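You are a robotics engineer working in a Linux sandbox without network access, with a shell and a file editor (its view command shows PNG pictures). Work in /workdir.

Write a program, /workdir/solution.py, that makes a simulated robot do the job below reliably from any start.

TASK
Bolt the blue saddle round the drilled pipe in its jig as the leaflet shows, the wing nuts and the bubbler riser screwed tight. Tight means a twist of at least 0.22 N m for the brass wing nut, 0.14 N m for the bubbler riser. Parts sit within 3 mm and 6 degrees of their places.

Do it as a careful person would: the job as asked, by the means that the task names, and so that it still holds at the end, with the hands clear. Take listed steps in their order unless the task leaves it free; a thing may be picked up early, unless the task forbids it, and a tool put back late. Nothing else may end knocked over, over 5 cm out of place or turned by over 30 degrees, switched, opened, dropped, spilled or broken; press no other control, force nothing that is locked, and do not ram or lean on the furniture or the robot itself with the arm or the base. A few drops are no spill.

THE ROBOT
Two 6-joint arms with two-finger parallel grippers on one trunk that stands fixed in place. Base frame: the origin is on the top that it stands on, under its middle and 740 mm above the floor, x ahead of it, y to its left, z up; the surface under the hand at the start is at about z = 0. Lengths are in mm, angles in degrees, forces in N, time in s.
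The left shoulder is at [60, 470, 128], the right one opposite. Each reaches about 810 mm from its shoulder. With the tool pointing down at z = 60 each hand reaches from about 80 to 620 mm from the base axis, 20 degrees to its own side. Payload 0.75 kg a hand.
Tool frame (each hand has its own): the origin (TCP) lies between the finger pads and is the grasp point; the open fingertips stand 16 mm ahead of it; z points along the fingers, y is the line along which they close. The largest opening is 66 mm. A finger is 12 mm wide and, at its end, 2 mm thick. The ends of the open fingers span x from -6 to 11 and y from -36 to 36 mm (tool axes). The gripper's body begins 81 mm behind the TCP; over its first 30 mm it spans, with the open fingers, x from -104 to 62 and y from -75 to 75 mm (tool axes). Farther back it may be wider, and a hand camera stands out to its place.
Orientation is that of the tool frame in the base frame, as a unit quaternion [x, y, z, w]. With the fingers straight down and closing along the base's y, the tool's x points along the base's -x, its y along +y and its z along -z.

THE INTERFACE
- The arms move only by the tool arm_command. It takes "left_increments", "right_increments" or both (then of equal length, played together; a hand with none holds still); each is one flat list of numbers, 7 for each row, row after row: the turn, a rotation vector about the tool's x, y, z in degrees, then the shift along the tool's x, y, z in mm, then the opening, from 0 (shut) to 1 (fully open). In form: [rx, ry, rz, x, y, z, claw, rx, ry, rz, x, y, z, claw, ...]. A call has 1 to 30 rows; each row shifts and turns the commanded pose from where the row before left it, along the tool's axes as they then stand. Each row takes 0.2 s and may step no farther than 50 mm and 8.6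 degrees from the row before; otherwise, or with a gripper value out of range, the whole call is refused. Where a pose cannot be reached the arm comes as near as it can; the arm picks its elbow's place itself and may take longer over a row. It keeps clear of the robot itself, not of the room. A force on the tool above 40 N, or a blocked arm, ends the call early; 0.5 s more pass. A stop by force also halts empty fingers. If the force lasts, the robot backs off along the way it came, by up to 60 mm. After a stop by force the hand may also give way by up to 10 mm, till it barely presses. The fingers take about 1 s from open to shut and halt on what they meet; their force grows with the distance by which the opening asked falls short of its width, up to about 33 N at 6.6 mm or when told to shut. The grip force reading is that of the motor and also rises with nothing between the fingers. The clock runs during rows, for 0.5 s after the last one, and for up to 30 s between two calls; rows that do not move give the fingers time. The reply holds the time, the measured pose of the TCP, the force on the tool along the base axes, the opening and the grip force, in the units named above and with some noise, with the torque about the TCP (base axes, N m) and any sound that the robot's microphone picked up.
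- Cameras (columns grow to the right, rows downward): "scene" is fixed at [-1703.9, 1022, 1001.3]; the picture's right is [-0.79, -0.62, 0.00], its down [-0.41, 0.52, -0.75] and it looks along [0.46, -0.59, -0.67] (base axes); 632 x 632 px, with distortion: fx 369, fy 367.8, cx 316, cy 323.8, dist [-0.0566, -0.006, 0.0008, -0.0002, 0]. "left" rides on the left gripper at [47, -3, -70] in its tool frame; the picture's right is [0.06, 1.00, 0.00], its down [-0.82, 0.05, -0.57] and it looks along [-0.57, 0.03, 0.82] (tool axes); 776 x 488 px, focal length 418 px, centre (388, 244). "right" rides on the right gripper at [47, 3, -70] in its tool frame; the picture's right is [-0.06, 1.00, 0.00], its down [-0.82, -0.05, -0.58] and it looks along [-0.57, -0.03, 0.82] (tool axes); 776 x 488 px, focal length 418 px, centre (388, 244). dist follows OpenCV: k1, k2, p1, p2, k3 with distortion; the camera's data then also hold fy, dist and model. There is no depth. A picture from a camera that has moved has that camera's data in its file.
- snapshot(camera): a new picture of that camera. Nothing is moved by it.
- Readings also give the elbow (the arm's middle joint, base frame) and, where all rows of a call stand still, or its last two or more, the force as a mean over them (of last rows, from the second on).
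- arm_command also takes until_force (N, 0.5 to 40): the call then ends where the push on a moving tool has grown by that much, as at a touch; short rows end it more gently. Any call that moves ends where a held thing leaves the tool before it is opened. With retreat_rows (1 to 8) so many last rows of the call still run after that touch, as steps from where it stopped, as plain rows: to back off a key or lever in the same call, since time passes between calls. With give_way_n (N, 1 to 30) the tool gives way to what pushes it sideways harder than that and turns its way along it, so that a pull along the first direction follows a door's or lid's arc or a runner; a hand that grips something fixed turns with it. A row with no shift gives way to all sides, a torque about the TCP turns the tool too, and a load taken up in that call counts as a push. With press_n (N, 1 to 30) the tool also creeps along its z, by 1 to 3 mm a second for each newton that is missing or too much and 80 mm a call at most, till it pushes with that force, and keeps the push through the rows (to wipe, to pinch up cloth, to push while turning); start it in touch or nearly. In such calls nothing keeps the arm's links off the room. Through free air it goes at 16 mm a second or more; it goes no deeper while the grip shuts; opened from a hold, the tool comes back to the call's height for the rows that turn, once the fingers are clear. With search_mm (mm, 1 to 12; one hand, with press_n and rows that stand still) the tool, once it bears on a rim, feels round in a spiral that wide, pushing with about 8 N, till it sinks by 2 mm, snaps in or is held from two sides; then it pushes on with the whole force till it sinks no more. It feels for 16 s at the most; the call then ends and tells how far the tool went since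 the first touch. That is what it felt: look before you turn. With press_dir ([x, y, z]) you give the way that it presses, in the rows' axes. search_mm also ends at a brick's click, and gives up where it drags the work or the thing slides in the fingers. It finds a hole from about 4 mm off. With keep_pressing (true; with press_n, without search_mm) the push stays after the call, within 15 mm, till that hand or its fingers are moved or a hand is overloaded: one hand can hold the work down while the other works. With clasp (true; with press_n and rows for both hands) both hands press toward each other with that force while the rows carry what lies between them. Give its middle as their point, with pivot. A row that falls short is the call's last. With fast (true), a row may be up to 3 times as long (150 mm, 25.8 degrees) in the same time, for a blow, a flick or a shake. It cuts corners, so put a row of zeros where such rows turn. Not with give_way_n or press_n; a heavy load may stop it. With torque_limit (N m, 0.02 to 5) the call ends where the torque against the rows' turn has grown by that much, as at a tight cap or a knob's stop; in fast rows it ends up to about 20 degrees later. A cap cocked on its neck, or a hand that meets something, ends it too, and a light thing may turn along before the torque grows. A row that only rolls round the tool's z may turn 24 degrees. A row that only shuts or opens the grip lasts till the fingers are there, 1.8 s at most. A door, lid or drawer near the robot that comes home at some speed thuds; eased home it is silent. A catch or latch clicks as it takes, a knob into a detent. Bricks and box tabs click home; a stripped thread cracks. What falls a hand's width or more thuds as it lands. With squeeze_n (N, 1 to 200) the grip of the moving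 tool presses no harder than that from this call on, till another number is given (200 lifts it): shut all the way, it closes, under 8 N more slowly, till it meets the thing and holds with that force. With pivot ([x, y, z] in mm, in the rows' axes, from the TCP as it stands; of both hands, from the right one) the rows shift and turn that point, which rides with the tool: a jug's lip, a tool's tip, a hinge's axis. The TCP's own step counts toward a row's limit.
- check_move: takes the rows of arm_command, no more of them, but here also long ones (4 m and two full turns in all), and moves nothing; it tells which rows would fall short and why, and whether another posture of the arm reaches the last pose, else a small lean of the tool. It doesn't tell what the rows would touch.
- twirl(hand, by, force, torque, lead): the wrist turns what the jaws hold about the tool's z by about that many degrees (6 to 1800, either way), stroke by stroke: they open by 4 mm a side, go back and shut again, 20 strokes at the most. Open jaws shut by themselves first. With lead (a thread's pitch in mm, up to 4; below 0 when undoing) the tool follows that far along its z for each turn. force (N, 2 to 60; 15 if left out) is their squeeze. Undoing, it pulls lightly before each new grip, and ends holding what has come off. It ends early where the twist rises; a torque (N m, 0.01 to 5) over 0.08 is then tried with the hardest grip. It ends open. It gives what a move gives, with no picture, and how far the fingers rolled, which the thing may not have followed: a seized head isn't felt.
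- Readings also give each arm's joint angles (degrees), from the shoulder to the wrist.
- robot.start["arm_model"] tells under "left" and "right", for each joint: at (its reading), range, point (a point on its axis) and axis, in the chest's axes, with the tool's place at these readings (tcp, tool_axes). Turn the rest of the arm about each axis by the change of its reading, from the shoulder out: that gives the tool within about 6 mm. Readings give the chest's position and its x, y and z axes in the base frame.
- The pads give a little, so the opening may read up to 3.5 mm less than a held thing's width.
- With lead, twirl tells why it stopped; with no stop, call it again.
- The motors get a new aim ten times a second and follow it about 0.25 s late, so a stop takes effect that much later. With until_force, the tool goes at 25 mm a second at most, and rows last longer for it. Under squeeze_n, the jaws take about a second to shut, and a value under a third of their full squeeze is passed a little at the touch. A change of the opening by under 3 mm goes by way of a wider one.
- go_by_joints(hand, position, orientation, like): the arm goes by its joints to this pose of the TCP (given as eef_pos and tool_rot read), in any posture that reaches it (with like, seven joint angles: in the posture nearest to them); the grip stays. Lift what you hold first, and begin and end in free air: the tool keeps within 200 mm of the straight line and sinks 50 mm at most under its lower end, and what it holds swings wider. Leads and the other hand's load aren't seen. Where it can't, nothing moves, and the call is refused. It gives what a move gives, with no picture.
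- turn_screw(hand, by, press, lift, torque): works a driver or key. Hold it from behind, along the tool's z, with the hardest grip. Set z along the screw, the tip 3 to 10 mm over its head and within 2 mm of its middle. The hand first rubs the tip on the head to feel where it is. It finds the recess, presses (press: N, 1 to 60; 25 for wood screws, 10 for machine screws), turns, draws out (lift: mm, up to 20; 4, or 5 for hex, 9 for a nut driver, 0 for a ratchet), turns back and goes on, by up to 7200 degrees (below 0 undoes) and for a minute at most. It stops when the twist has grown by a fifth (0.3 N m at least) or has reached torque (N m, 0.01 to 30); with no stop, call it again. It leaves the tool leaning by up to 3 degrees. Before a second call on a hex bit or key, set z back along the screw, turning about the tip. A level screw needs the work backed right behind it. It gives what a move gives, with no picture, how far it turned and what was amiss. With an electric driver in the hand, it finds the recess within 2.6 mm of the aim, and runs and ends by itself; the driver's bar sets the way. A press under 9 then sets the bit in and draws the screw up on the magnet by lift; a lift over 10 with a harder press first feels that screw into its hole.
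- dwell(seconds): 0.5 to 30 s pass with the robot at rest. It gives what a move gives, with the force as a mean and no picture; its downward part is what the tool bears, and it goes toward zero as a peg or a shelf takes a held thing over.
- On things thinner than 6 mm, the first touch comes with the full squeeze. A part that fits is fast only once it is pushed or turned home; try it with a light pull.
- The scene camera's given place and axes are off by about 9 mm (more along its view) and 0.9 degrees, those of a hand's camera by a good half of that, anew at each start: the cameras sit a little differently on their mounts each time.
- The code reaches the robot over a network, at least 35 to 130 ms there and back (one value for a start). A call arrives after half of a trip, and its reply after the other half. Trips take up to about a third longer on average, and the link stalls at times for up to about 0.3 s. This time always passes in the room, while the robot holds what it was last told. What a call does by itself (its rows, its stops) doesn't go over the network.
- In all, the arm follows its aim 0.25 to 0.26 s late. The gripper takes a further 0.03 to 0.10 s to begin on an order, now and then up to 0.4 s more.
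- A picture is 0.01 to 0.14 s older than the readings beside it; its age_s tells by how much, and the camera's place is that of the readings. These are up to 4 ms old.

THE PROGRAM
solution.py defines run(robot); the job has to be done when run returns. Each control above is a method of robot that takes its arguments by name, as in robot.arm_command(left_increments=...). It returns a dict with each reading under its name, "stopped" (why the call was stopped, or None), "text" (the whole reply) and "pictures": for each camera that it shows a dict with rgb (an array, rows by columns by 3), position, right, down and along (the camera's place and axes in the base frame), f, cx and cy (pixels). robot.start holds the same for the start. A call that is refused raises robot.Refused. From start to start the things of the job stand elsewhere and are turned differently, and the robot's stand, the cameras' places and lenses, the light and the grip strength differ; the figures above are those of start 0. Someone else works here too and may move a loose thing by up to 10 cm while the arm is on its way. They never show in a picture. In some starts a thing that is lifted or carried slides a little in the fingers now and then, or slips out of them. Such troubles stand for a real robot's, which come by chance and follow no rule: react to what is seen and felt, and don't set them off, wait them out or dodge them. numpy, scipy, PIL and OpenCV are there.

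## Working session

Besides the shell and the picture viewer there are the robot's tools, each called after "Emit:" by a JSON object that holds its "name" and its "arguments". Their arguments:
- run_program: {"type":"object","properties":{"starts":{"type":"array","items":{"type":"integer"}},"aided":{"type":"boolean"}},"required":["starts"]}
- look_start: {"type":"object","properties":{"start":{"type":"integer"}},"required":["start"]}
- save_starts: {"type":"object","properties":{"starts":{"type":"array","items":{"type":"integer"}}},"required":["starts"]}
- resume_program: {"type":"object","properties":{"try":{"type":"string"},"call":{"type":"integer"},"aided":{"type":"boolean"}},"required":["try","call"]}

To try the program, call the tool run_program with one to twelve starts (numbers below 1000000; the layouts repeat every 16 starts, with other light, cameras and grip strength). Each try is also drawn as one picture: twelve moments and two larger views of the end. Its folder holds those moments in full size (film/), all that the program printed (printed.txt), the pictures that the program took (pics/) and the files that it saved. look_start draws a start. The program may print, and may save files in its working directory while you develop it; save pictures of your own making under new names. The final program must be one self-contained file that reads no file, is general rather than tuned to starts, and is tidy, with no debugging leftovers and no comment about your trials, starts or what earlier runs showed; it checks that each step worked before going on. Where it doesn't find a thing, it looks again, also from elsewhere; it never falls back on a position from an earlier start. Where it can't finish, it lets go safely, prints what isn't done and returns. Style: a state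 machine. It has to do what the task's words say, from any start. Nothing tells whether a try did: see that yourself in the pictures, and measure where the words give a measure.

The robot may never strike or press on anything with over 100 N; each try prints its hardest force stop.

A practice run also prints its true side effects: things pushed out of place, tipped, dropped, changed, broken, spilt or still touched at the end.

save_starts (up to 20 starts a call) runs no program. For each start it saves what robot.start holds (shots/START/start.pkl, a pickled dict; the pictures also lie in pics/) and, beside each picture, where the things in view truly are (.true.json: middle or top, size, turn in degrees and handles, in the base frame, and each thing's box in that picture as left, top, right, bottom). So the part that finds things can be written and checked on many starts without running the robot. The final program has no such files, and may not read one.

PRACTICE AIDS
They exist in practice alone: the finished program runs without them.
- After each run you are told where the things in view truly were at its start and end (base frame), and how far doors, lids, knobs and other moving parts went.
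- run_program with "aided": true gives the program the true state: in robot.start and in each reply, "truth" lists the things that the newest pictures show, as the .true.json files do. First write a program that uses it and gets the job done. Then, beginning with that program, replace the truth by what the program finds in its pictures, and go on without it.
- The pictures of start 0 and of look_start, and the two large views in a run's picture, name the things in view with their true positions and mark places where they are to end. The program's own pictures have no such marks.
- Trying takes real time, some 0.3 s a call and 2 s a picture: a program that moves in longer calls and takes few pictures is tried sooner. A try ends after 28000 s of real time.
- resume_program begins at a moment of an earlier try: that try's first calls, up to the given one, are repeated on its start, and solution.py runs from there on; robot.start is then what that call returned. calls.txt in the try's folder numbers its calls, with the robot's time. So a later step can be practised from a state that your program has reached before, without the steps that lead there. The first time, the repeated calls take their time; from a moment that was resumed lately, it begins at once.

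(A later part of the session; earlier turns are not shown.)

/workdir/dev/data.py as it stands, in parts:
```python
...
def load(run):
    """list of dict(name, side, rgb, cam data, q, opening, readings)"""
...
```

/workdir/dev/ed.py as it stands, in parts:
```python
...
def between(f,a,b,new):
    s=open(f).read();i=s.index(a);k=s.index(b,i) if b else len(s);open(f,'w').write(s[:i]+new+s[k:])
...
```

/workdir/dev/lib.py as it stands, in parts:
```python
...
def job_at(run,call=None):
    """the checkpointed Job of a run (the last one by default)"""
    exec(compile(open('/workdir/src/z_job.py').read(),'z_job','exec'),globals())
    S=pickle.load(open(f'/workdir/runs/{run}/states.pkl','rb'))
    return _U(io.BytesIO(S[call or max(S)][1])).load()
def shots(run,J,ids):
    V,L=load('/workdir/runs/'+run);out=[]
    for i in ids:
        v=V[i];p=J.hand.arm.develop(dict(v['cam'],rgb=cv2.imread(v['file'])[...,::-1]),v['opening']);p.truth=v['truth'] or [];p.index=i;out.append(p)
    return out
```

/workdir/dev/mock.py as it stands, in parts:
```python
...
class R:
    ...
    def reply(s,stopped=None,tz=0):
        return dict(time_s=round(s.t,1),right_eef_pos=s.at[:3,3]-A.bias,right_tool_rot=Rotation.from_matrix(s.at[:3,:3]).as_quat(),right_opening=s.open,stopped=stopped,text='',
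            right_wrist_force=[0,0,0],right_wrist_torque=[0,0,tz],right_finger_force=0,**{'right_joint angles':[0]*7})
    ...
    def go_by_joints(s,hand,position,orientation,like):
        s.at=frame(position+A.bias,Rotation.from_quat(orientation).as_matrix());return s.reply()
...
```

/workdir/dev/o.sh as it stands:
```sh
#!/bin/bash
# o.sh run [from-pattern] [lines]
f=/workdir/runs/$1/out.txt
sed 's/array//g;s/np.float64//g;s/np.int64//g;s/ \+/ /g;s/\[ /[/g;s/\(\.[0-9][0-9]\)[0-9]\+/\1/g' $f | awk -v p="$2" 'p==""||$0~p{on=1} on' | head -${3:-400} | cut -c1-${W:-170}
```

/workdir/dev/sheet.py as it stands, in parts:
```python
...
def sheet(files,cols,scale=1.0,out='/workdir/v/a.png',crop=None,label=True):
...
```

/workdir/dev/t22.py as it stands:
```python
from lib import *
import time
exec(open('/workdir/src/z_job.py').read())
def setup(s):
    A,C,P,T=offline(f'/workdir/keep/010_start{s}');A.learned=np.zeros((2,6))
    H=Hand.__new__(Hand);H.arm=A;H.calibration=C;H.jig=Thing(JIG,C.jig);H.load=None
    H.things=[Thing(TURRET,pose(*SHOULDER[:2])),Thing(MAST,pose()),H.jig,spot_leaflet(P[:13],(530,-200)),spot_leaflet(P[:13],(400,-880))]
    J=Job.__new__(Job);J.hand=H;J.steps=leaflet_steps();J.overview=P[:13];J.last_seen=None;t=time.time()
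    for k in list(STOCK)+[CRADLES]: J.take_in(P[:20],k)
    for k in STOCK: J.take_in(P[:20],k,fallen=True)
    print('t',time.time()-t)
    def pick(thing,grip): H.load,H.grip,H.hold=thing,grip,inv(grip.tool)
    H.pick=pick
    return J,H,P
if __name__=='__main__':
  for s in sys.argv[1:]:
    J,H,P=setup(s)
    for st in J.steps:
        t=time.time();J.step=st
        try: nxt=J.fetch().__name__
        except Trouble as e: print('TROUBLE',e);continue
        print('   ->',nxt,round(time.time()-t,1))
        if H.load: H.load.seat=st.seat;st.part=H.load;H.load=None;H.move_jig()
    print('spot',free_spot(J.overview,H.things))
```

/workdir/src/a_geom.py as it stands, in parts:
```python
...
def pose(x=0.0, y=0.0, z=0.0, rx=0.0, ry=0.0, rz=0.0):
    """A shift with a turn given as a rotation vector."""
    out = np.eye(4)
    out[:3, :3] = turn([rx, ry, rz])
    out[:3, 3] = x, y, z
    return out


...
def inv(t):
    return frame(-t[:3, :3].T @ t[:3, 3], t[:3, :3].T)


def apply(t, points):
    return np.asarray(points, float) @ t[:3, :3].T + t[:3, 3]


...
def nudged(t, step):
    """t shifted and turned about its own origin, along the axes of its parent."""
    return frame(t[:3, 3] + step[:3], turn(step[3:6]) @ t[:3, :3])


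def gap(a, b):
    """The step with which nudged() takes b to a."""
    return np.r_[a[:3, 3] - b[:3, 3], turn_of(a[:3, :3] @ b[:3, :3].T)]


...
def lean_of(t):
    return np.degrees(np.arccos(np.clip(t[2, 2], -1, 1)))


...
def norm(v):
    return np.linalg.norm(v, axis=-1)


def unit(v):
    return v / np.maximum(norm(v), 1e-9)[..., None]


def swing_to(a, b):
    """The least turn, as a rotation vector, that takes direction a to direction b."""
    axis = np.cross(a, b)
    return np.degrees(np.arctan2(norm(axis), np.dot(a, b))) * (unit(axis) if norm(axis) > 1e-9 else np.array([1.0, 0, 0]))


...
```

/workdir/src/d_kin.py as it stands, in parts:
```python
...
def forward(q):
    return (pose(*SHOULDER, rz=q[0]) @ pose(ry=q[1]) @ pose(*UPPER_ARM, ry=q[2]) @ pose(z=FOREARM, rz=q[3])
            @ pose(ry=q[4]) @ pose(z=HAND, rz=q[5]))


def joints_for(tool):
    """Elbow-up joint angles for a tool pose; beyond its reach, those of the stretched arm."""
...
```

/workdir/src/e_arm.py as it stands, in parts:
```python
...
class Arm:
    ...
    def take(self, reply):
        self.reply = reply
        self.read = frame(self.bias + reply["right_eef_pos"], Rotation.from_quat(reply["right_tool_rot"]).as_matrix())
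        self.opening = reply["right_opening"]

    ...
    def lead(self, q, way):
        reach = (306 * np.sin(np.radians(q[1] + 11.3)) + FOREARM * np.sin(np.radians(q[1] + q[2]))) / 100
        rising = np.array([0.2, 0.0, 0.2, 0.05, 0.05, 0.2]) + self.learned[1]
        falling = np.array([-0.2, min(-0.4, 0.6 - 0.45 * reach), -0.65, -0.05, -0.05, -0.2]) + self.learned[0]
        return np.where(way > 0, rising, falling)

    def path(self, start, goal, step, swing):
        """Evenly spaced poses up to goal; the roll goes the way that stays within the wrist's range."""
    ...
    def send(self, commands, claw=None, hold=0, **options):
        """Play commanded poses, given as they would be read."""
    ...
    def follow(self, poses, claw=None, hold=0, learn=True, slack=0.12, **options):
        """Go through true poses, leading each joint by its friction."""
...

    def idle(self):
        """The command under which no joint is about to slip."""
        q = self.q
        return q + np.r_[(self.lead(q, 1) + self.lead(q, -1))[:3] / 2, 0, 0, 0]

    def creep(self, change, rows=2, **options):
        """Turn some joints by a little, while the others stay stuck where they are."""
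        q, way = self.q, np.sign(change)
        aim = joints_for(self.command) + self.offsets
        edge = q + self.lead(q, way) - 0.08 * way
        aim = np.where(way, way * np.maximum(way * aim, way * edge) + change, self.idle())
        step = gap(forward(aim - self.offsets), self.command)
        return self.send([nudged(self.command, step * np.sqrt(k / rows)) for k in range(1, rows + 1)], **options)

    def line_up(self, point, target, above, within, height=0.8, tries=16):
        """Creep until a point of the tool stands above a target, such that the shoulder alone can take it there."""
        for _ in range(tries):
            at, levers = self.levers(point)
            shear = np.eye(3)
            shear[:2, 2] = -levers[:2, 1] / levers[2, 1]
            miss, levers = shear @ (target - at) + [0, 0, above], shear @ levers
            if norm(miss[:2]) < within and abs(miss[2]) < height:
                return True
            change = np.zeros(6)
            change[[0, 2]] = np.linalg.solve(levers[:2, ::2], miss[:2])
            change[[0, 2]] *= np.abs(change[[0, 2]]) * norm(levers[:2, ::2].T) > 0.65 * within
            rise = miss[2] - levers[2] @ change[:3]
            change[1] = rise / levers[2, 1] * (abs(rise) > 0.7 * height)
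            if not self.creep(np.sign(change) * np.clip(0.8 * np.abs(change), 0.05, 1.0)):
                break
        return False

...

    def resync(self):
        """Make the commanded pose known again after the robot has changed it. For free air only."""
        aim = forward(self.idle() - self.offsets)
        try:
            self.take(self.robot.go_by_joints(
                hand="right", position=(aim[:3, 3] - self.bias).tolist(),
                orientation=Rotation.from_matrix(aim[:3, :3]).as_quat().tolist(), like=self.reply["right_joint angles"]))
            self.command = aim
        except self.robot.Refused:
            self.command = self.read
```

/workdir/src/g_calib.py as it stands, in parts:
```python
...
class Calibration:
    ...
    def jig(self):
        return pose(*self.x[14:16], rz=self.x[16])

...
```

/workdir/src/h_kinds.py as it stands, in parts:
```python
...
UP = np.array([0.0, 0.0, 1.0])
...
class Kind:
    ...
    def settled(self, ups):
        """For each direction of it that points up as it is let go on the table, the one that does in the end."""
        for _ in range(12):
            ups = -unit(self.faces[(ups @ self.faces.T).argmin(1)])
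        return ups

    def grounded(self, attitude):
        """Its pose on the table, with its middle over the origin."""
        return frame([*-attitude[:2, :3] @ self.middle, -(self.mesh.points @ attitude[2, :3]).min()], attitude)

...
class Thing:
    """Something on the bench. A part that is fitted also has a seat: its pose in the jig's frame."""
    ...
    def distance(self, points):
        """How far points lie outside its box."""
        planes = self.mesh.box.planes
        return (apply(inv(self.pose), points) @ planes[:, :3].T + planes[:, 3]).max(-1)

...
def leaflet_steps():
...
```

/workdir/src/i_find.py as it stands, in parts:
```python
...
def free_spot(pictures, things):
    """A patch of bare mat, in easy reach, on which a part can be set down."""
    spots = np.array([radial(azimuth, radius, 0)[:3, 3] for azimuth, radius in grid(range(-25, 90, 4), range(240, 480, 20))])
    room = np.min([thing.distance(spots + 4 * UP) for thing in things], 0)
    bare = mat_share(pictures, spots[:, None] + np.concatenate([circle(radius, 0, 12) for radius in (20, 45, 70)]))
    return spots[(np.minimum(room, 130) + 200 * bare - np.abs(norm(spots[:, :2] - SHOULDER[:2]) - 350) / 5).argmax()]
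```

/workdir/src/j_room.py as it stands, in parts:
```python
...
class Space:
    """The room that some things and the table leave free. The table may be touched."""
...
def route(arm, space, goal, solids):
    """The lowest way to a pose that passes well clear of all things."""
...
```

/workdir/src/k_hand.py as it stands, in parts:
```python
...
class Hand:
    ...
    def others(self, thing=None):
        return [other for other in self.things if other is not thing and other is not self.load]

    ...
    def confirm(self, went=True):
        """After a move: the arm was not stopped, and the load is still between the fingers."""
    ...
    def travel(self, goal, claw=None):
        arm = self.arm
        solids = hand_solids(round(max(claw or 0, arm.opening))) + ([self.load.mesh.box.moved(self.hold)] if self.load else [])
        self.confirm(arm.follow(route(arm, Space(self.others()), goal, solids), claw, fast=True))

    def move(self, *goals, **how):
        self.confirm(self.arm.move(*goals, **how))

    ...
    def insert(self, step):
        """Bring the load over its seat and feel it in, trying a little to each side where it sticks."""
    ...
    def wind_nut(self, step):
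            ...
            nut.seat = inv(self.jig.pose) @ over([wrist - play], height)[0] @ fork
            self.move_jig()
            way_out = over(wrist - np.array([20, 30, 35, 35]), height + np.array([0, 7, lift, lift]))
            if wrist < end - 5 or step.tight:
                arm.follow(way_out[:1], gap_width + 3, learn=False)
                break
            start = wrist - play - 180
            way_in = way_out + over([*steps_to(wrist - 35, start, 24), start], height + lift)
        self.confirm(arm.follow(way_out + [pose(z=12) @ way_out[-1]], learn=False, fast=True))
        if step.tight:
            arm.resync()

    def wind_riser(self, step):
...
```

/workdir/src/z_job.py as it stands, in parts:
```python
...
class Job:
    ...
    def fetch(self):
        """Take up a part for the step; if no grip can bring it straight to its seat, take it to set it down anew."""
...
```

```bash
cd /workdir; cat dev/f1.py dev/t40.py dev/sheet.py dev/data.py dev/ed.py; python3 dev/t40.py 022_start8 0.6 80 81 82 83 84 90 91 92
```

```text
from lib import *
"""f1.py run kindname [scale] [which...]: draw the logged fits"""
run='/workdir/runs/'+sys.argv[1];V,L=load(run);F=pickle.load(open(run+'/fits.pkl','rb'))
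K={k.name:k for k in globals().values() if isinstance(k,Kind)}
ims=[];sc=float(sys.argv[3]) if len(sys.argv)>3 else 3;first=int(sys.argv[4]) if len(sys.argv)>4 else 0;n=int(sys.argv[5]) if len(sys.argv)>5 else 12
for name,views,merit,_ in F:
    i,t,t0=views[-1]
    if name.endswith(sys.argv[2]) and i>=first:
        p=pic(V[i]);k=K[name];c=p.project(apply(t,k.middle));r=max(30,1.5*k.size*p.f/apply(t,k.middle)[2])
        im=draw(p,[(k.mesh,t)],sc,[c[0]-r,c[1]-r,c[0]+r,c[1]+r],gain=1.3,spacing=5)
        if im.size:
            im=cv2.resize(im,(260,260),interpolation=cv2.INTER_AREA);cv2.putText(im,f'{i} {merit:.2f}',(3,14),0,.5,(0,255,255),1);ims.append(im)
sheet(ims[:n],min(n,4 if n<=12 else 6),1)
from lib import *
run='/workdir/runs/'+sys.argv[1];V,L=load(run)
ids=[int(a) for a in sys.argv[3:]]
ims=[]
for i in ids:
    im=cv2.imread(V[i]['file']);t=[(o['tilt']) for o in V[i]['truth'] or [] if o['name']=='drilled pipe']
    cv2.putText(im,f'{i} {t}',(3,24),0,.8,(0,255,255),2);ims.append(im)
sheet(ims,3,float(sys.argv[2]))
import cv2,numpy as np,sys
def sheet(files,cols,scale=1.0,out='/workdir/v/a.png',crop=None,label=True):
    ims=[]
    for f in files:
        im=cv2.imread(f) if isinstance(f,str) else f
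        if crop: im=im[crop[1]:crop[3],crop[0]:crop[2]]
        im=cv2.resize(im,None,fx=scale,fy=scale,interpolation=cv2.INTER_AREA if scale<1 else cv2.INTER_CUBIC)
        if label and isinstance(f,str): cv2.putText(im,f.split('/')[-1][:-4],(3,14),0,.45,(0,255,255),1)
        ims.append(im)
    h=max(i.shape[0] for i in ims);w=max(i.shape[1] for i in ims)
    ims=[cv2.copyMakeBorder(i,0,h-i.shape[0],0,w-i.shape[1],0) for i in ims]
    while len(ims)%cols: ims.append(np.zeros_like(ims[0]))
    cv2.imwrite(out,np.vstack([np.hstack(ims[i:i+cols]) for i in range(0,len(ims),cols)]))
if __name__=='__main__':
    sheet(sys.argv[3:],int(sys.argv[1]),float(sys.argv[2]))
import pickle,glob,cv2,numpy as np,json
def load(run):
    """list of dict(name, side, rgb, cam data, q, opening, readings)"""
    d=glob.glob(f'/workdir/runs/{run:03d}_*')[0] if isinstance(run,int) else run
    log=pickle.load(open(d+'/log.pkl','rb'))
    files=sorted(f for f in glob.glob(d+'/pics/*.png')+glob.glob(d+'/shots/*.png') if not f.split('/')[-1].startswith('000_'))
    out=[];last=log[0][2];k=0
    files=sorted(files,key=lambda f:int(f.split('/')[-1].split('_')[0]));ns=sum(n=='snapshot' for n,_,_ in log);files=files[len(files)-ns:]
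    for n,kw,r in log[1:]:
        if n=='snapshot':
            side=kw['camera'];c=r['pictures'][side]
            out.append(dict(file=files[k],side=side,cam=c,read=last,truth=r.get('truth'),q=np.delete(last[side+'_joint angles'],2),opening=last[side+'_opening']));k+=1
        elif 'right_eef_pos' in r: last=r
    return out,log
def camT(c):
    T=np.eye(4);T[:3,:3]=np.array([c['right'],c['down'],c['along']]).T
    u,_,v=np.linalg.svd(T[:3,:3]);T[:3,:3]=u@v;T[:3,3]=c['position'];return T
def sub(f,a,b):
    s=open(f).read();assert s.count(a)==1,(f,a,s.count(a));open(f,'w').write(s.replace(a,b))
def between(f,a,b,new):
    s=open(f).read();i=s.index(a);k=s.index(b,i) if b else len(s);open(f,'w').write(s[:i]+new+s[k:])
A,B,C,E,F,G,H,I,J,K,Z=['/workdir/src/'+n+'.py' for n in 'a_geom b_mesh c_view e_arm f_models g_calib h_kinds i_find j_room k_hand z_job'.split()]
```

View /workdir/v/a.png

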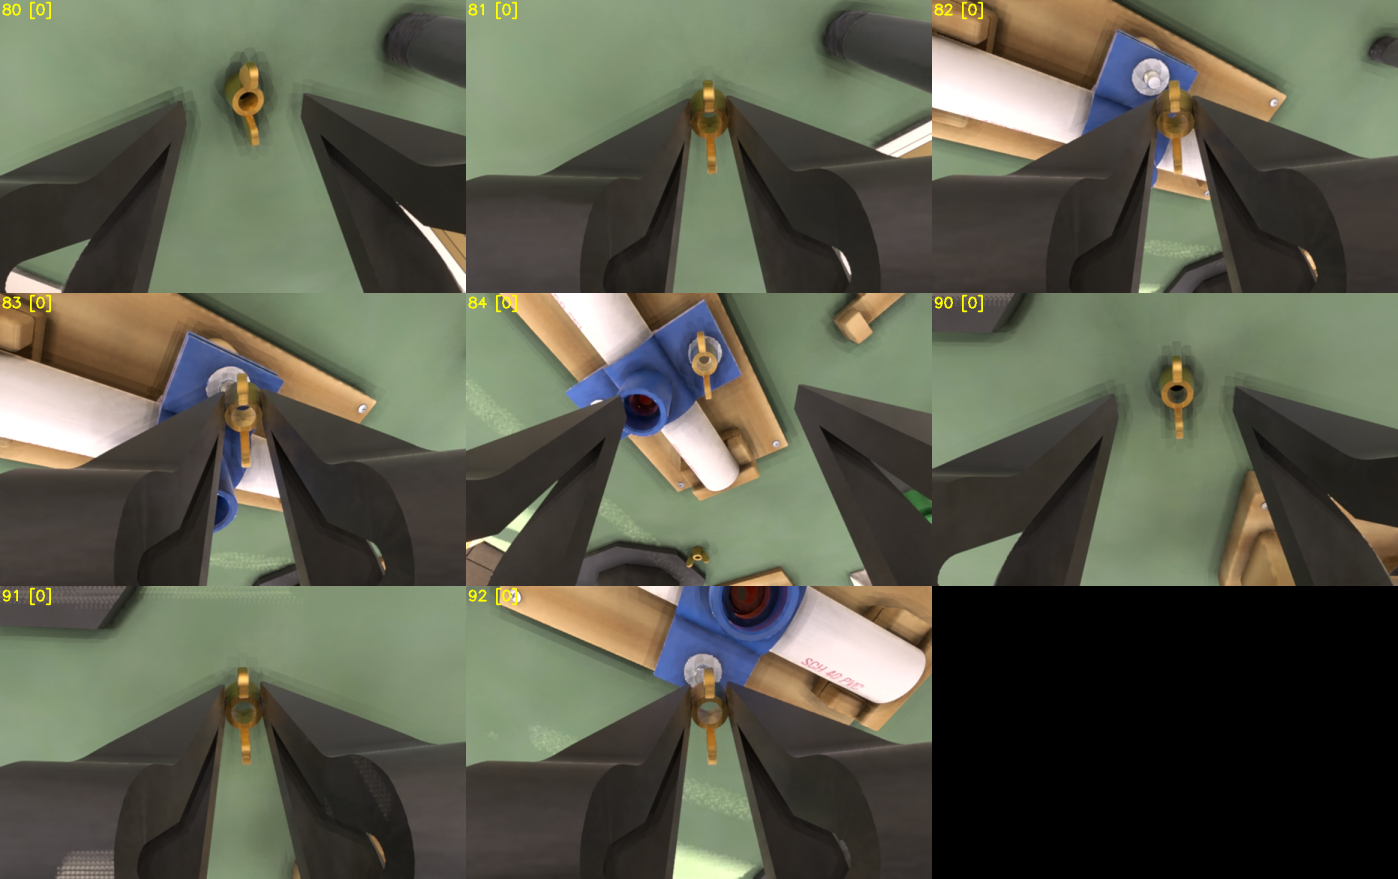

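```bash
cd /workdir; grep -c "" runs/*/out.txt | tr '\n' ' '; echo; grep -n "TROUBLE\|left the tool" runs/01[1-9]*/out.txt runs/02*/out.txt | cut -c1-170 | head -50; cat dev/t31.py | head -40; cat dev/mock.py
```

```text
runs/005_start1/out.txt:185 runs/006_start9/out.txt:134 runs/007_start9/out.txt:0 runs/008_start11/out.txt:22 runs/009_start0/out.txt:19 runs/009_start13/out.txt:19 runs/009_start2/out.txt:19 runs/009_start5/out.txt:19 runs/010_start13/out.txt:36 runs/010_start2/out.txt:37 runs/010_start5/out.txt:36 runs/010_start9/out.txt:36 runs/011_start13/out.txt:58 runs/011_start9/out.txt:57 runs/012_start13/out.txt:20 runs/013_start13/out.txt:15 runs/014_start9/out.txt:112 runs/015_start9/out.txt:98 runs/016_start3/out.txt:176 runs/016_start4/out.txt:102 runs/016_start6/out.txt:90 runs/016_start7/out.txt:88 runs/017_start3/out.txt:73 runs/018_start3/out.txt:42 runs/019_start3/out.txt:81 runs/020_start1/out.txt:866 runs/020_start3/out.txt:357 runs/021_start3/out.txt:117 runs/022_start8/out.txt:443 
runs/016_start4/out.txt:66:   ! 123 stopped in row 9 (right hand): the held thing left the tool; the commanded pose is now the measured one ["right joints allow a turn ab
runs/016_start4/out.txt:67:TROUBLE the lower saddle half is not in the hand
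runs/016_start4/out.txt:76:TROUBLE no grip
runs/016_start4/out.txt:82:TROUBLE no grip
runs/016_start4/out.txt:88:TROUBLE no grip
runs/016_start4/out.txt:94:TROUBLE no grip
runs/016_start4/out.txt:100:TROUBLE no grip
runs/016_start6/out.txt:87:TROUBLE the pipe can't be fitted as it is held
runs/016_start7/out.txt:85:TROUBLE the pipe can't be fitted as it is held
runs/019_start3/out.txt:79:   ! 121 stopped in row 3 (right hand): the held thing left the tool; the commanded pose is now the measured one ["right joints allow a turn ab
runs/020_start1/out.txt:242:TROUBLE the saddle outlet does not go in
runs/020_start1/out.txt:352:TROUBLE the saddle outlet does not go in
runs/020_start1/out.txt:455:TROUBLE the saddle outlet does not go in
runs/020_start1/out.txt:558:TROUBLE the saddle outlet does not go in
runs/020_start1/out.txt:661:TROUBLE the saddle outlet does not go in
runs/020_start1/out.txt:753:   ! 1133 stopped in row 15 (right hand): the held thing left the tool; the commanded pose is now the measured one ["right joints allow a turn
runs/020_start1/out.txt:754:TROUBLE the wing nut is not in the hand
runs/020_start1/out.txt:764:TROUBLE the wing nut can't be gripped where it lies
runs/020_start1/out.txt:774:TROUBLE the wing nut can't be gripped where it lies
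runs/020_start1/out.txt:784:TROUBLE the wing nut can't be gripped where it lies
runs/020_start1/out.txt:794:TROUBLE the wing nut can't be gripped where it lies
runs/020_start1/out.txt:804:TROUBLE the wing nut can't be gripped where it lies
runs/020_start1/out.txt:814:TROUBLE the wing nut can't be gripped where it lies
runs/020_start1/out.txt:824:TROUBLE the wing nut can't be gripped where it lies
runs/020_start1/out.txt:834:TROUBLE the wing nut can't be gripped where it lies
runs/020_start1/out.txt:844:TROUBLE the wing nut can't be gripped where it lies
runs/020_start1/out.txt:854:TROUBLE the wing nut can't be gripped where it lies
runs/020_start1/out.txt:864:TROUBLE the wing nut can't be gripped where it lies
runs/020_start3/out.txt:243:   ! 311 stopped in row 15 (right hand): the held thing left the tool; the commanded pose is now the measured one ["right joints allow a turn 
runs/020_start3/out.txt:245:TROUBLE the wing nut is not in the hand
runs/020_start3/out.txt:255:TROUBLE the wing nut can't be gripped where it lies
runs/020_start3/out.txt:265:TROUBLE the wing nut can't be gripped where it lies
runs/020_start3/out.txt:275:TROUBLE the wing nut can't be gripped where it lies
runs/020_start3/out.txt:285:TROUBLE the wing nut can't be gripped where it lies
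runs/020_start3/out.txt:295:TROUBLE the wing nut can't be gripped where it lies
runs/020_start3/out.txt:305:TROUBLE the wing nut can't be gripped where it lies
runs/020_start3/out.txt:315:TROUBLE the wing nut can't be gripped where it lies
runs/020_start3/out.txt:325:TROUBLE the wing nut can't be gripped where it lies
runs/020_start3/out.txt:335:TROUBLE the wing nut can't be gripped where it lies
runs/020_start3/out.txt:345:TROUBLE the wing nut can't be gripped where it lies
runs/020_start3/out.txt:355:TROUBLE the wing nut can't be gripped where it lies
runs/021_start3/out.txt:33:   ! 47 stopped in row 8 (right hand): the held thing left the tool; the commanded pose is now the measured one ["right joints allow a turn abo
runs/021_start3/out.txt:34:TROUBLE the wing nut is not in the hand
runs/021_start3/out.txt:59:TROUBLE the wing nut is not in its place
runs/021_start3/out.txt:71:TROUBLE no wing nut is to be seen
runs/021_start3/out.txt:82:TROUBLE no wing nut is to be seen
runs/021_start3/out.txt:93:TROUBLE no wing nut is to be seen
runs/021_start3/out.txt:104:TROUBLE no wing nut is to be seen
runs/021_start3/out.txt:115:TROUBLE no wing nut is to be seen
runs/022_start8/out.txt:222:TROUBLE the wing nut is not where it was
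from t22 import *
J,H,P=setup(sys.argv[1])
J.step=J.steps[4];print(J.fetch().__name__);H.load=None
rng=np.random.default_rng(int(sys.argv[2]))
for st in [J.steps[i] for i in (0,2,3,4,5,6,8,10)]:
    k=st.kind;n=len(k.yaws(360));J.step=st
    starts=k.fallen[::n] if k is not PIPES else [pose(z=16.7,rx=a) for a in (60,120,180)]
    if k is WASHERS: starts=[np.eye(4)]
    for r in starts:
        keep=H.things;H.things=[t for t in keep if t.kind is None or t.kind in (RACKS,)]
        th=Thing(k.mesh,pose(*radial(rng.uniform(-10,20),rng.uniform(250,420),0)[:2,3],rz=rng.uniform(0,360))@r,k);H.things.append(th)
        print('==',k.name,round(lean_of(r)),th.pose[:2,3]);t=time.time()
        for i in range(5):
            try: nxt=J.fetch().__name__
            except Trouble as e: print('TROUBLE',e);break
            if nxt=='fit': H.load=None;break
            spot=free_spot(J.overview,H.others())
            pl,c=choose_rest(H.arm,Space(H.others()),k,spot,H.grip,H.hold);H.load=None
            up=k.settled(pl[2:3,:3])[0];sw=swing_to(up,pl[2,:3])
            th.pose=pose(*spot)@k.grounded(pl@pose(0,0,0,*sw))
            print('     release',round(lean_of(pl)),'hand',round(lean_of(pl@H.grip.tool@DOWN)),'->',round(lean_of(th.pose)))
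        print('   t',round(time.time()-t,1));H.things=keep
"""mock.py run call: the state machine on a perfect robot with perfect sight, to catch slips of the pen"""
exec(open("/workdir/dev/lib.py").read())
import time
RUN=sys.argv[1];J=job_at(RUN,int(sys.argv[2]));H=J.hand;A=H.arm

N=Job.__new__(Job);Hand0=Hand;Hand=lambda r:H;Job.__init__(N,None);Hand=Hand0
N.overview=shots(RUN,J,range(13));J=N
for t in H.things:
    if t.kind: t.kind=t.kind
class R:
    Refused=KeyError
    def __init__(s): s.t=0;s.at=A.command.copy();s.open=66;s.calls=0;s.pics=0
    def reply(s,stopped=None,tz=0):
        return dict(time_s=round(s.t,1),right_eef_pos=s.at[:3,3]-A.bias,right_tool_rot=Rotation.from_matrix(s.at[:3,:3]).as_quat(),right_opening=s.open,stopped=stopped,text='',
            right_wrist_force=[0,0,0],right_wrist_torque=[0,0,tz],right_finger_force=0,**{'right_joint angles':[0]*7})
    def arm_command(s,right_increments,**k):
        rows=np.reshape(right_increments,(-1,7));assert 0<len(rows)<=30;s.calls+=1
        m=3 if k.get('fast') else 1
        for r in rows:
            assert norm(r[:3])<=8.6*m and norm(r[3:6])<=50*m
            s.at=s.at@pose(*r[3:6],*r[:3]);s.t+=.2;s.open=66*r[6] or 24
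            q=joints_for(s.at);assert (q>JOINT_LOW-.1).all() and (q<JOINT_HIGH+.1).all(),q
        s.t+=.6
        low=J.step and J.step.part and J.step.twist and J.step.height<.5
        return s.reply('torque' if low and 'torque_limit' in k else None,1)
    def go_by_joints(s,hand,position,orientation,like):
        s.at=frame(position+A.bias,Rotation.from_quat(orientation).as_matrix());return s.reply()
    def snapshot(s,camera):
        c=s.at@CAMERA_MOUNT;s.pics+=1
        return dict(pictures=dict(right=dict(rgb=np.zeros((488,776,3),np.uint8),f=418,cx=388,cy=244,position=c[:3,3],right=c[:3,0],down=c[:3,1],along=c[:3,2])))
A.robot=H.robot=J.robot=R();A.lead=lambda q,w:np.zeros(6)
def refine(p,t,*a,**k):
    r=Thing(t.mesh,t.pose,t.kind,.8);r.support=r.last=np.float64(.8);return r
Calibration.see_jig=lambda *a,**k:True
rolls=[5,0,0,0]
def roll_by_print(*a): return rolls.pop(0)
t0=time.time();J.run(J.choose);print(A.robot.calls,A.robot.pics,time.time()-t0)
```

```bash
cd /workdir; W=260 dev/o.sh 020_start3 "fetch wing nut" 32; echo; W=260 dev/o.sh 020_start1 "fetch wing nut" 24; echo; W=260 dev/o.sh 021_start3 "" 72 | tail -48; cat dev/t22.py
```

```text
>> fetch wing nut 391.8
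 grip wing nut 0.0 (([0., 0., 10.]), ([2.5, 0. , 13. ]), ((0), (0), (0)))
 pick 16 0.74 0.76 [-0.39 0.29 0.1 0.34 -0.33 0.08]
 pick 2 0.73 0.76 [0.01 -0.07 1.33 0.06 -0.42 -0.01]
 settled [0.26 -0.03 0.2 -0.05 0.35 -0.24]
 shut 13.1 26.0 [1.22 0.18 1.4 -0.09 0.2 -0.33]
 load 0.58 13.1 [-0.85 -0.21 -0.16 0.84 -0.18 0.54]
>> fit wing nut 406.4
 load 0.63 13.1 [0.7 0.07 2.69 -0.21 2.59 -0.36]
 seated bolt 0.23 0.24 [0.14 -0.26 0. -0.01 -0.01 -0.16] [40.39 -0.31 34.99 -0.64 0.12 -0.5 ] [([340.0, -190.0, 51.0], -30.0, 0, [35.0, 66.0])]
 load 0.56 13.1 [0.08 0.31 -0.15 -0.81 0.19 -0.03]
 hop (0, 0) jig 0.80
 at [-0.02 0.13 12.13 -0.07 0.24 -0.03] [-2.9, -3.6, -0.9]
 at [-0.41 0.6 8.69 -0.41 0.63 -0.15] [-1.1, -1.2, 5.1]
 at [-0.41 0.6 8.69 -0.41 0.63 -0.15] [-1.1, -1.2, 5.1]
 at [-0.41 1.05 8.62 -0.3 0.66 -0.15] [-3.5, -2.2, 10.5]
 at [-0.41 1.05 8.62 -0.3 0.66 -0.15] [-3.5, -2.2, 10.5]
 at [-0.41 1.05 8.62 -0.3 0.66 -0.15] [-3.5, -2.2, 10.5]
 ! 311 stopped in row 15 (right hand): the held thing left the tool; the commanded pose is now the measured one ["right joints allow a turn about the tool's z of: [240.0, -110.0]", 'stopped in row 15 (right hand): the held thing left the tool; the commanded po
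 drive False 5.1 -64.0 [0.03, -0.03, -0.04] [-1.2, -1.2, 0.9] [1.44 -0.98 9.37] 0.0
TROUBLE the wing nut is not in the hand
>> recover wing nut 425.4
>> choose wing nut 429.1
== choose wing nut @ call 314 shot 81
>> fetch wing nut 429.1
>> find wing nut 429.1
 found wing nut [(([354.83, -170.89, 40.76, 91.79, 94.31, -55.64]), (0.51))]
>> fetch wing nut 440.3
 grip wing nut inf None
 grip wing nut inf None
TROUBLE the wing nut can't be gripped where it lies
>> recover wing nut 440.3

>> fetch wing nut 1396.2
 grip wing nut 0.4 (([0., 0., 10.]), ([2.5, 0. , 13. ]), ((0), (0), (0)))
 pick 16 0.75 0.78 [0.42 -0.39 0.52 0.04 0.01 0.05]
 pick 2 0.75 0.75 [-0.01 -0.15 -0.16 -0.19 -0.07 -0.18]
 settled [0.27 -0.52 -0.26 0.06 0.3 -0.03]
 shut 13.5 32.7 [0.67 -0.33 -0.25 0.11 0.2 -0.03]
 load 0.61 13.5 [2.4 -0.02 0.07 -0.1 4.37 -0.61]
>> fit wing nut 1408.7
 ! 1133 stopped in row 15 (right hand): the held thing left the tool; the commanded pose is now the measured one ["right joints allow a turn about the tool's z of: [330.0, -20.0]", 'stopped in row 15 (right hand): the held thing left the tool; the commanded po
TROUBLE the wing nut is not in the hand
>> recover wing nut 1412.5
>> choose wing nut 1415.8
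== choose wing nut @ call 1136 shot 171
>> fetch wing nut 1415.8
>> find wing nut 1415.8
 found wing nut [(([345.23, -235.44, 28.33, 14.03, 146.46, 92.95]), (0.66))]
>> fetch wing nut 1430.1
 grip wing nut inf None
 grip wing nut inf None
TROUBLE the wing nut can't be gripped where it lies
>> recover wing nut 1430.1
>> choose wing nut 1441.8
== choose wing nut @ call 1145 shot 174
>> fetch wing nut 1441.8

>> fetch wing nut 441.9
 grip wing nut 1.2 (([0., 0., 6.]), ([2.5, 0. , 13. ]), ((0), (0), (0)))
 pick 16 0.72 0.74 [-0.37 -0.1 0.06 0.09 0.02 -0.24]
 pick 2 0.66 0.65 [-0.12 0.06 0.88 -0.04 -0.08 0.16]
 settled [0.14 0.38 0.41 -0.03 -0.08 0.04]
 shut 13.4 25.6 [-0.23 -0.09 -0.31 -0.03 0.26 0.04]
 load 0.63 13.4 [-0.49 0.07 -0.03 0.11 -1.53 0.04]
>> fit wing nut 454.6
 ! 47 stopped in row 8 (right hand): the held thing left the tool; the commanded pose is now the measured one ["right joints allow a turn about the tool's z of: [210.0, -130.0]", 'stopped in row 8 (right hand): the held thing left the tool; the commanded pose 
TROUBLE the wing nut is not in the hand
>> recover wing nut 457.1
>> choose wing nut 460.9
== choose wing nut @ call 339 shot 11
>> fetch wing nut 460.9
>> find wing nut 460.9
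 found wing nut [(([332.37, -423.48, -0.13, -0.16, -0.01, 2.75]), (0.77))]
>> fetch wing nut 469.4
 grip wing nut 1.2 (([0., 0., 6.]), ([2.5, 0. , 13. ]), ((0), (0), (0)))
 pick 16 0.74 0.76 [0.24 0.16 0.25 0.2 0.09 0.17]
 pick 2 0.68 0.66 [-0.15 -0.01 0.71 0.12 -0.03 -0.02]
 settled [0.23 0.53 0.64 0.09 0.35 -0.23]
 shut 13.5 25.6 [1.53 0.84 0.44 0.09 0.35 -0.23]
 load 0.65 13.5 [-0.15 0.01 0.05 0.44 1.14 0.29]
>> fit wing nut 480.1
 load 0.73 13.5 [0.13 0.09 -0.03 -0.29 0.21 -0.09]
 seated bolt 0.18 0.18 [-0.25 -0.25 0.03 0.26 -0.72 -1.24] [-39.63 -0.39 35.04 0.43 -1.14 -5.4 ] []
 load 0.65 13.5 [0.01 -0.01 0.07 -0.08 0.31 -0.01]
 gate 10 (0, 0) [0. -0.] jig 0.81 [0.32 -0.01 11.59 0.03 -0.13 0.1 ]
 at [-0.09 -0.78 7.47 -0.56 0.17 0.08] [-0.6, -0.9, 0.7]
 regrip 2.2 [-0.31 0.92 7.24 -0.18 0.39 -145.77] [([259.0, -190.0, 66.0], 35.0, 2, [53.0, 78.0])]
 drive True 3.5 160.1 [0.04, -0.01, 0.02] [3.5, 2.7, 1.6] [0.89 2.14 5.87] 2.2 [([262.0, -191.0, 67.0], 79.0, 9, [52.0, 81.0])]
>> check wing nut 512.0
 seated wing nut 0.21 0.32 [-1.37 -0.5 1.29 1.04 0.59 -1.8 ] [-40.98 -0.69 64.49 0.22 1.37 -107.69] [([340.0, -190.0, 74.0], 70.0, 0, [63.0, 86.0]), ([261.0, -194.0, 66.0], 79.0, 4, [53.0, 78.0])]
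 seated wing nut 0.21 0.27 [-0.87 -1.48 -1.3 0.13 0.97 1.84] [-40.51 -1.68 61.9 -0.78 0.81 -104.05] [([340.0, -190.0, 74.0], 70.0, 0, [63.0, 86.0]), ([261.0, -194.0, 66.0], 79.0, 4, [53.0, 78.0])]
TROUBLE the wing nut is not in its place
>> recover wing nut 520.9
>> choose wing nut 525.2
== choose wing nut @ call 378 shot 22
>> review wing nut 525.2
>> choose wing nut 525.2
== choose wing nut @ call 378 shot 22
>> fetch wing nut 525.2
>> find wing nut 525.2
 found wing nut []
 found wing nut []
 found wing nut []
TROUBLE no wing nut is to be seen
>> recover wing nut 573.2
from lib import *
import time
exec(open('/workdir/src/z_job.py').read())
def setup(s):
    A,C,P,T=offline(f'/workdir/keep/010_start{s}');A.learned=np.zeros((2,6))
    H=Hand.__new__(Hand);H.arm=A;H.calibration=C;H.jig=Thing(JIG,C.jig);H.load=None
    H.things=[Thing(TURRET,pose(*SHOULDER[:2])),Thing(MAST,pose()),H.jig,spot_leaflet(P[:13],(530,-200)),spot_leaflet(P[:13],(400,-880))]
    J=Job.__new__(Job);J.hand=H;J.steps=leaflet_steps();J.overview=P[:13];J.last_seen=None;t=time.time()
    for k in list(STOCK)+[CRADLES]: J.take_in(P[:20],k)
    for k in STOCK: J.take_in(P[:20],k,fallen=True)
    print('t',time.time()-t)
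    def pick(thing,grip): H.load,H.grip,H.hold=thing,grip,inv(grip.tool)
    H.pick=pick
    return J,H,P
if __name__=='__main__':
  for s in sys.argv[1:]:
    J,H,P=setup(s)
    for st in J.steps:
        t=time.time();J.step=st
        try: nxt=J.fetch().__name__
        except Trouble as e: print('TROUBLE',e);continue
        print('   ->',nxt,round(time.time()-t,1))
        if H.load: H.load.seat=st.seat;st.part=H.load;H.load=None;H.move_jig()
    print('spot',free_spot(J.overview,H.things))
```

```bash
cd /workdir; cp -r src keep/src_022
python3 - <<'E'
import sys;sys.path.insert(0,'dev');from ed import *
between(E,'    def idle(self):','    def line_up(','''    def idle(self):
        """The command under which none of the three big joints is about to slip."""
        q = self.q
        return np.r_[(q + (self.lead(q, 1) + self.lead(q, -1)) / 2)[:3], (joints_for(self.command) + self.offsets)[3:]]

    def creep(self, change, rows=2, **options):
        """Turn some joints by a little, while the others stay stuck where they are."""
        q, way = self.q, np.sign(change)
        aim = joints_for(self.command) + self.offsets
        edge = q + self.lead(q, way) - 0.08 * way
        aim = np.where(way, way * np.maximum(way * aim, way * edge) + change, self.idle())
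        step = gap(forward(aim - self.offsets), self.command)
        return self.send([nudged(self.command, step * np.sqrt(k / rows)) for k in range(1, rows + 1)], **options)

''')
between(E,'    def resync(self):',None,'''    def resync(self, command=None):
        """Give the command outright, since the robot may have changed it. For free air only."""
        self.command = forward(self.idle() - self.offsets) if command is None else command
        try:
            self.take(self.robot.go_by_joints(
                hand="right", position=(self.command[:3, 3] - self.bias).tolist(), like=self.reply["right_joint angles"],
                orientation=Rotation.from_matrix(self.command[:3, :3]).as_quat().tolist()))
        except self.robot.Refused:
            print('  refused resync')  #dbg
            self.command = self.read if command is None else command
''')
sub(K,'''claw, fast=True))

    def move(''','''claw, fast=True))
        arm.resync(arm.command)

    def move(''')
sub(K,'''        self.confirm(arm.follow(way_out + [pose(z=12) @ way_out[-1]], learn=False, fast=True))
        if step.tight:
            arm.resync()
''','''        self.confirm(arm.follow(way_out + [pose(z=12) @ way_out[-1]], learn=False, fast=True))
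''')
E
grep -n "resync" src/*
```

```text
src/e_arm.py:212:    def resync(self, command=None):
src/e_arm.py:220:            print('  refused resync')  #dbg
src/k_hand.py:48:        arm.resync(arm.command)
src/k_hand.py:397:        arm.resync()
src/z_job.py:73:        arm.resync()
src/z_job.py:225:        arm.resync()
```

```bash
cd /workdir; python3 - <<'E'
import sys;sys.path.insert(0,'dev');from ed import *
sub(K,'''        self.confirm(arm.follow(route(arm, Space(self.others()), goal, solids), claw, fast=True))
        arm.resync(arm.command)
''','''        self.confirm(arm.follow(route(arm, Space(self.others()), goal, solids), claw, fast=True))
        arm.resync(arm.command)
        self.confirm()
''')
E
grep "^== " runs/022_start8/out.txt | head -14; nproc; free -g | head -2
cat > dev/t53.py <<'E'
"""coverage of grips for parts that fell on or near the jig: t53.py step-index n [where]"""
exec(open("/workdir/dev/lib.py").read())
import time,io,contextlib
from scipy.spatial import cKDTree
RUN='022_start8';CALLS={0:43,1:65,2:89,3:121,4:146,5:187,6:221,8:274,10:458}
si=int(sys.argv[1]);J=job_at(RUN,CALLS[si]);H=J.hand;J.overview=shots(RUN,J,range(13))
old=J.steps;J.steps=leaflet_steps()
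for a,b in zip(J.steps,old): a.part=b.part
st=J.step=J.steps[si];k=st.kind;J.last_seen={}
spot=free_spot(J.overview,H.others());free_spot=lambda *a:spot
H.things=[t for t in H.things if t.kind is not k or t.seat is not None]
tree=cKDTree(Space(H.things).points.T)
def pick(thing,grip): H.load,H.grip,H.hold=thing,grip,inv(grip.tool)
H.pick=pick
rng=np.random.default_rng(si);res=[];t0=time.time();where=sys.argv[3] if len(sys.argv)>3 else 'jig'
while len(res)<int(sys.argv[2]):
    up=k.settled(unit(rng.normal(size=(1,3))))[0] if k.topples else UP
    r=k.grounded(pose(rz=rng.uniform(0,360))@pose(0,0,0,*swing_to(up,UP)))
    if where=='jig':
        x,y=rng.uniform(-85,85),rng.uniform(-125,125)
        place=H.jig.pose@pose(x,y,16.3 if abs(x)<62 else 0.3)@r
    else:
        x,y=rng.uniform(70,520),rng.uniform(-600,130);place=pose(x,y,0.3)@r
        if min(t.distance(np.array([x,y,3.])) for t in H.things)<0: continue
    pts=apply(place,k.mesh.cloud);loc=apply(inv(H.jig.pose),pts)
    if tree.query(pts[pts[:,2]>place[2,3]*0+pts[:,2].min()+3])[0].min()<2.5 or ((norm(np.c_[abs(loc[:,0])-40,loc[:,1]])<13)&(loc[:,2]<40)).any() or ((abs(loc[:,0])<62)&(abs(loc[:,1])<125)&(loc[:,2]<15.9)).any(): continue
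    th=Thing(k.mesh,place,k);H.things.append(th)
    with contextlib.redirect_stdout(io.StringIO()):
        try: nxt=J.fetch().__name__;H.things.remove(th)
        except Trouble as e: nxt='NONE'
    H.load=None;res.append(nxt)
    if nxt=='NONE': print('  none',round(x),round(y),'lean',round(lean_of(place)),'gap',round(tree.query(pts[pts[:,2]>pts[:,2].min()+6] if np.ptp(pts[:,2])>7 else pts+[0,0,6])[0].min(),1))
print(k.name,{r:res.count(r) for r in set(res)},'t',round((time.time()-t0)/len(res),1))
E
for s in 1 4 6 8; do (OMP_NUM_THREADS=1 timeout 500 python3 dev/t53.py $s 30 > v/mc$s.txt 2>&1 &) ; done; sleep 100; tail -n 20 v/mc*.txt
```

```text
== choose bolt @ call 43 shot 20
== choose bolt @ call 65 shot 27
== choose lower saddle half @ call 89 shot 34
== choose pipe @ call 121 shot 41
== choose grommet @ call 146 shot 48
== choose saddle outlet @ call 185 shot 56
== choose saddle outlet @ call 187 shot 57
== choose washer @ call 221 shot 65
== choose washer @ call 245 shot 72
== choose wing nut @ call 274 shot 79
== choose wing nut @ call 311 shot 85
== choose wing nut @ call 315 shot 86
== choose wing nut @ call 369 shot 95
== choose wing nut @ call 371 shot 96
2
               total        used        free      shared  buff/cache   available
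Mem:               3           0           3           0           0           3
==> v/mc1.txt <==

==> v/mc4.txt <==

==> v/mc6.txt <==
Traceback (most recent call last):
  File "/workdir/dev/t53.py", line 26, in <module>
    if tree.query(pts[pts[:,2]>place[2,3]*0+pts[:,2].min()+3])[0].min()<2.5 or ((norm(np.c_[abs(loc[:,0])-40,loc[:,1]])<13)&(loc[:,2]<40)).any() or ((abs(loc[:,0])<62)&(abs(loc[:,1])<125)&(loc[:,2]<15.9)).any(): continue
       ~~~~~~~~~~~~~~~~~~~~~~~~~~~~~~~~~~~~~~~~~~~~~~~~~~~~~~~~~~~~~~^^
ValueError: zero-size array to reduction operation minimum which has no identity

==> v/mc8.txt <==
```

```bash
cd /workdir; sleep 45; tail -n 20 v/mc[148].txt
```

```text
==> v/mc1.txt <==

==> v/mc4.txt <==

==> v/mc8.txt <==
  none -44 -61 lean 97 gap 6.4
  none -22 -54 lean 97 gap 4.3
  none 42 -47 lean 97 gap 6.4
  none -54 80 lean 97 gap 6.4
  none -80 -77 lean 97 gap 3.9
  none -40 46 lean 97 gap 6.4
  none -40 36 lean 0 gap 7.0
  none 40 59 lean 97 gap 4.9
  none -30 33 lean 97 gap 6.4
  none -84 -97 lean 97 gap 9.2
  none 53 57 lean 97 gap 6.4
  none -28 19 lean 97 gap 3.2
  none 9 -47 lean 97 gap 3.6
  none 16 39 lean 97 gap 5.6
  none 48 -56 lean 97 gap 6.4
wing nut {'fit': 3, 'set_down': 12, 'NONE': 15} t 2.9
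```

```bash
cd /workdir; tail -n 12 v/mc[14].txt; python3 - <<'E'
import sys;sys.path.insert(0,'dev')
from lib import *
ims=[]
for run,ids in (('020_start3',(81,82,83)),('020_start1',(171,172,173))):
    V,L=load('runs/'+run)
    for i in ids:
        print([(o['centre'],o['yaw'],o['tilt'],o['foot_top_z']) for o in V[i]['truth'] or [] if o['name']=='brass wing nut'])
        ims.append(cv2.imread(V[i]['file']))
sheet(ims,3,.6)
E
```

```text
==> v/mc1.txt <==

==> v/mc4.txt <==
[([340.0, -190.0, 75.0], -53.0, 0, [63.0, 87.0])]
[([340.0, -190.0, 75.0], -53.0, 0, [63.0, 87.0])]
[([340.0, -190.0, 75.0], -53.0, 0, [63.0, 87.0])]
[([346.0, -228.0, 25.0], 168.0, 118, [13.0, 37.0])]
[([346.0, -228.0, 25.0], 168.0, 118, [13.0, 37.0]), ([91.0, -231.0, 12.0], 76.0, 0, [0.0, 23.0])]
[([346.0, -228.0, 25.0], 168.0, 118, [13.0, 37.0])]
```

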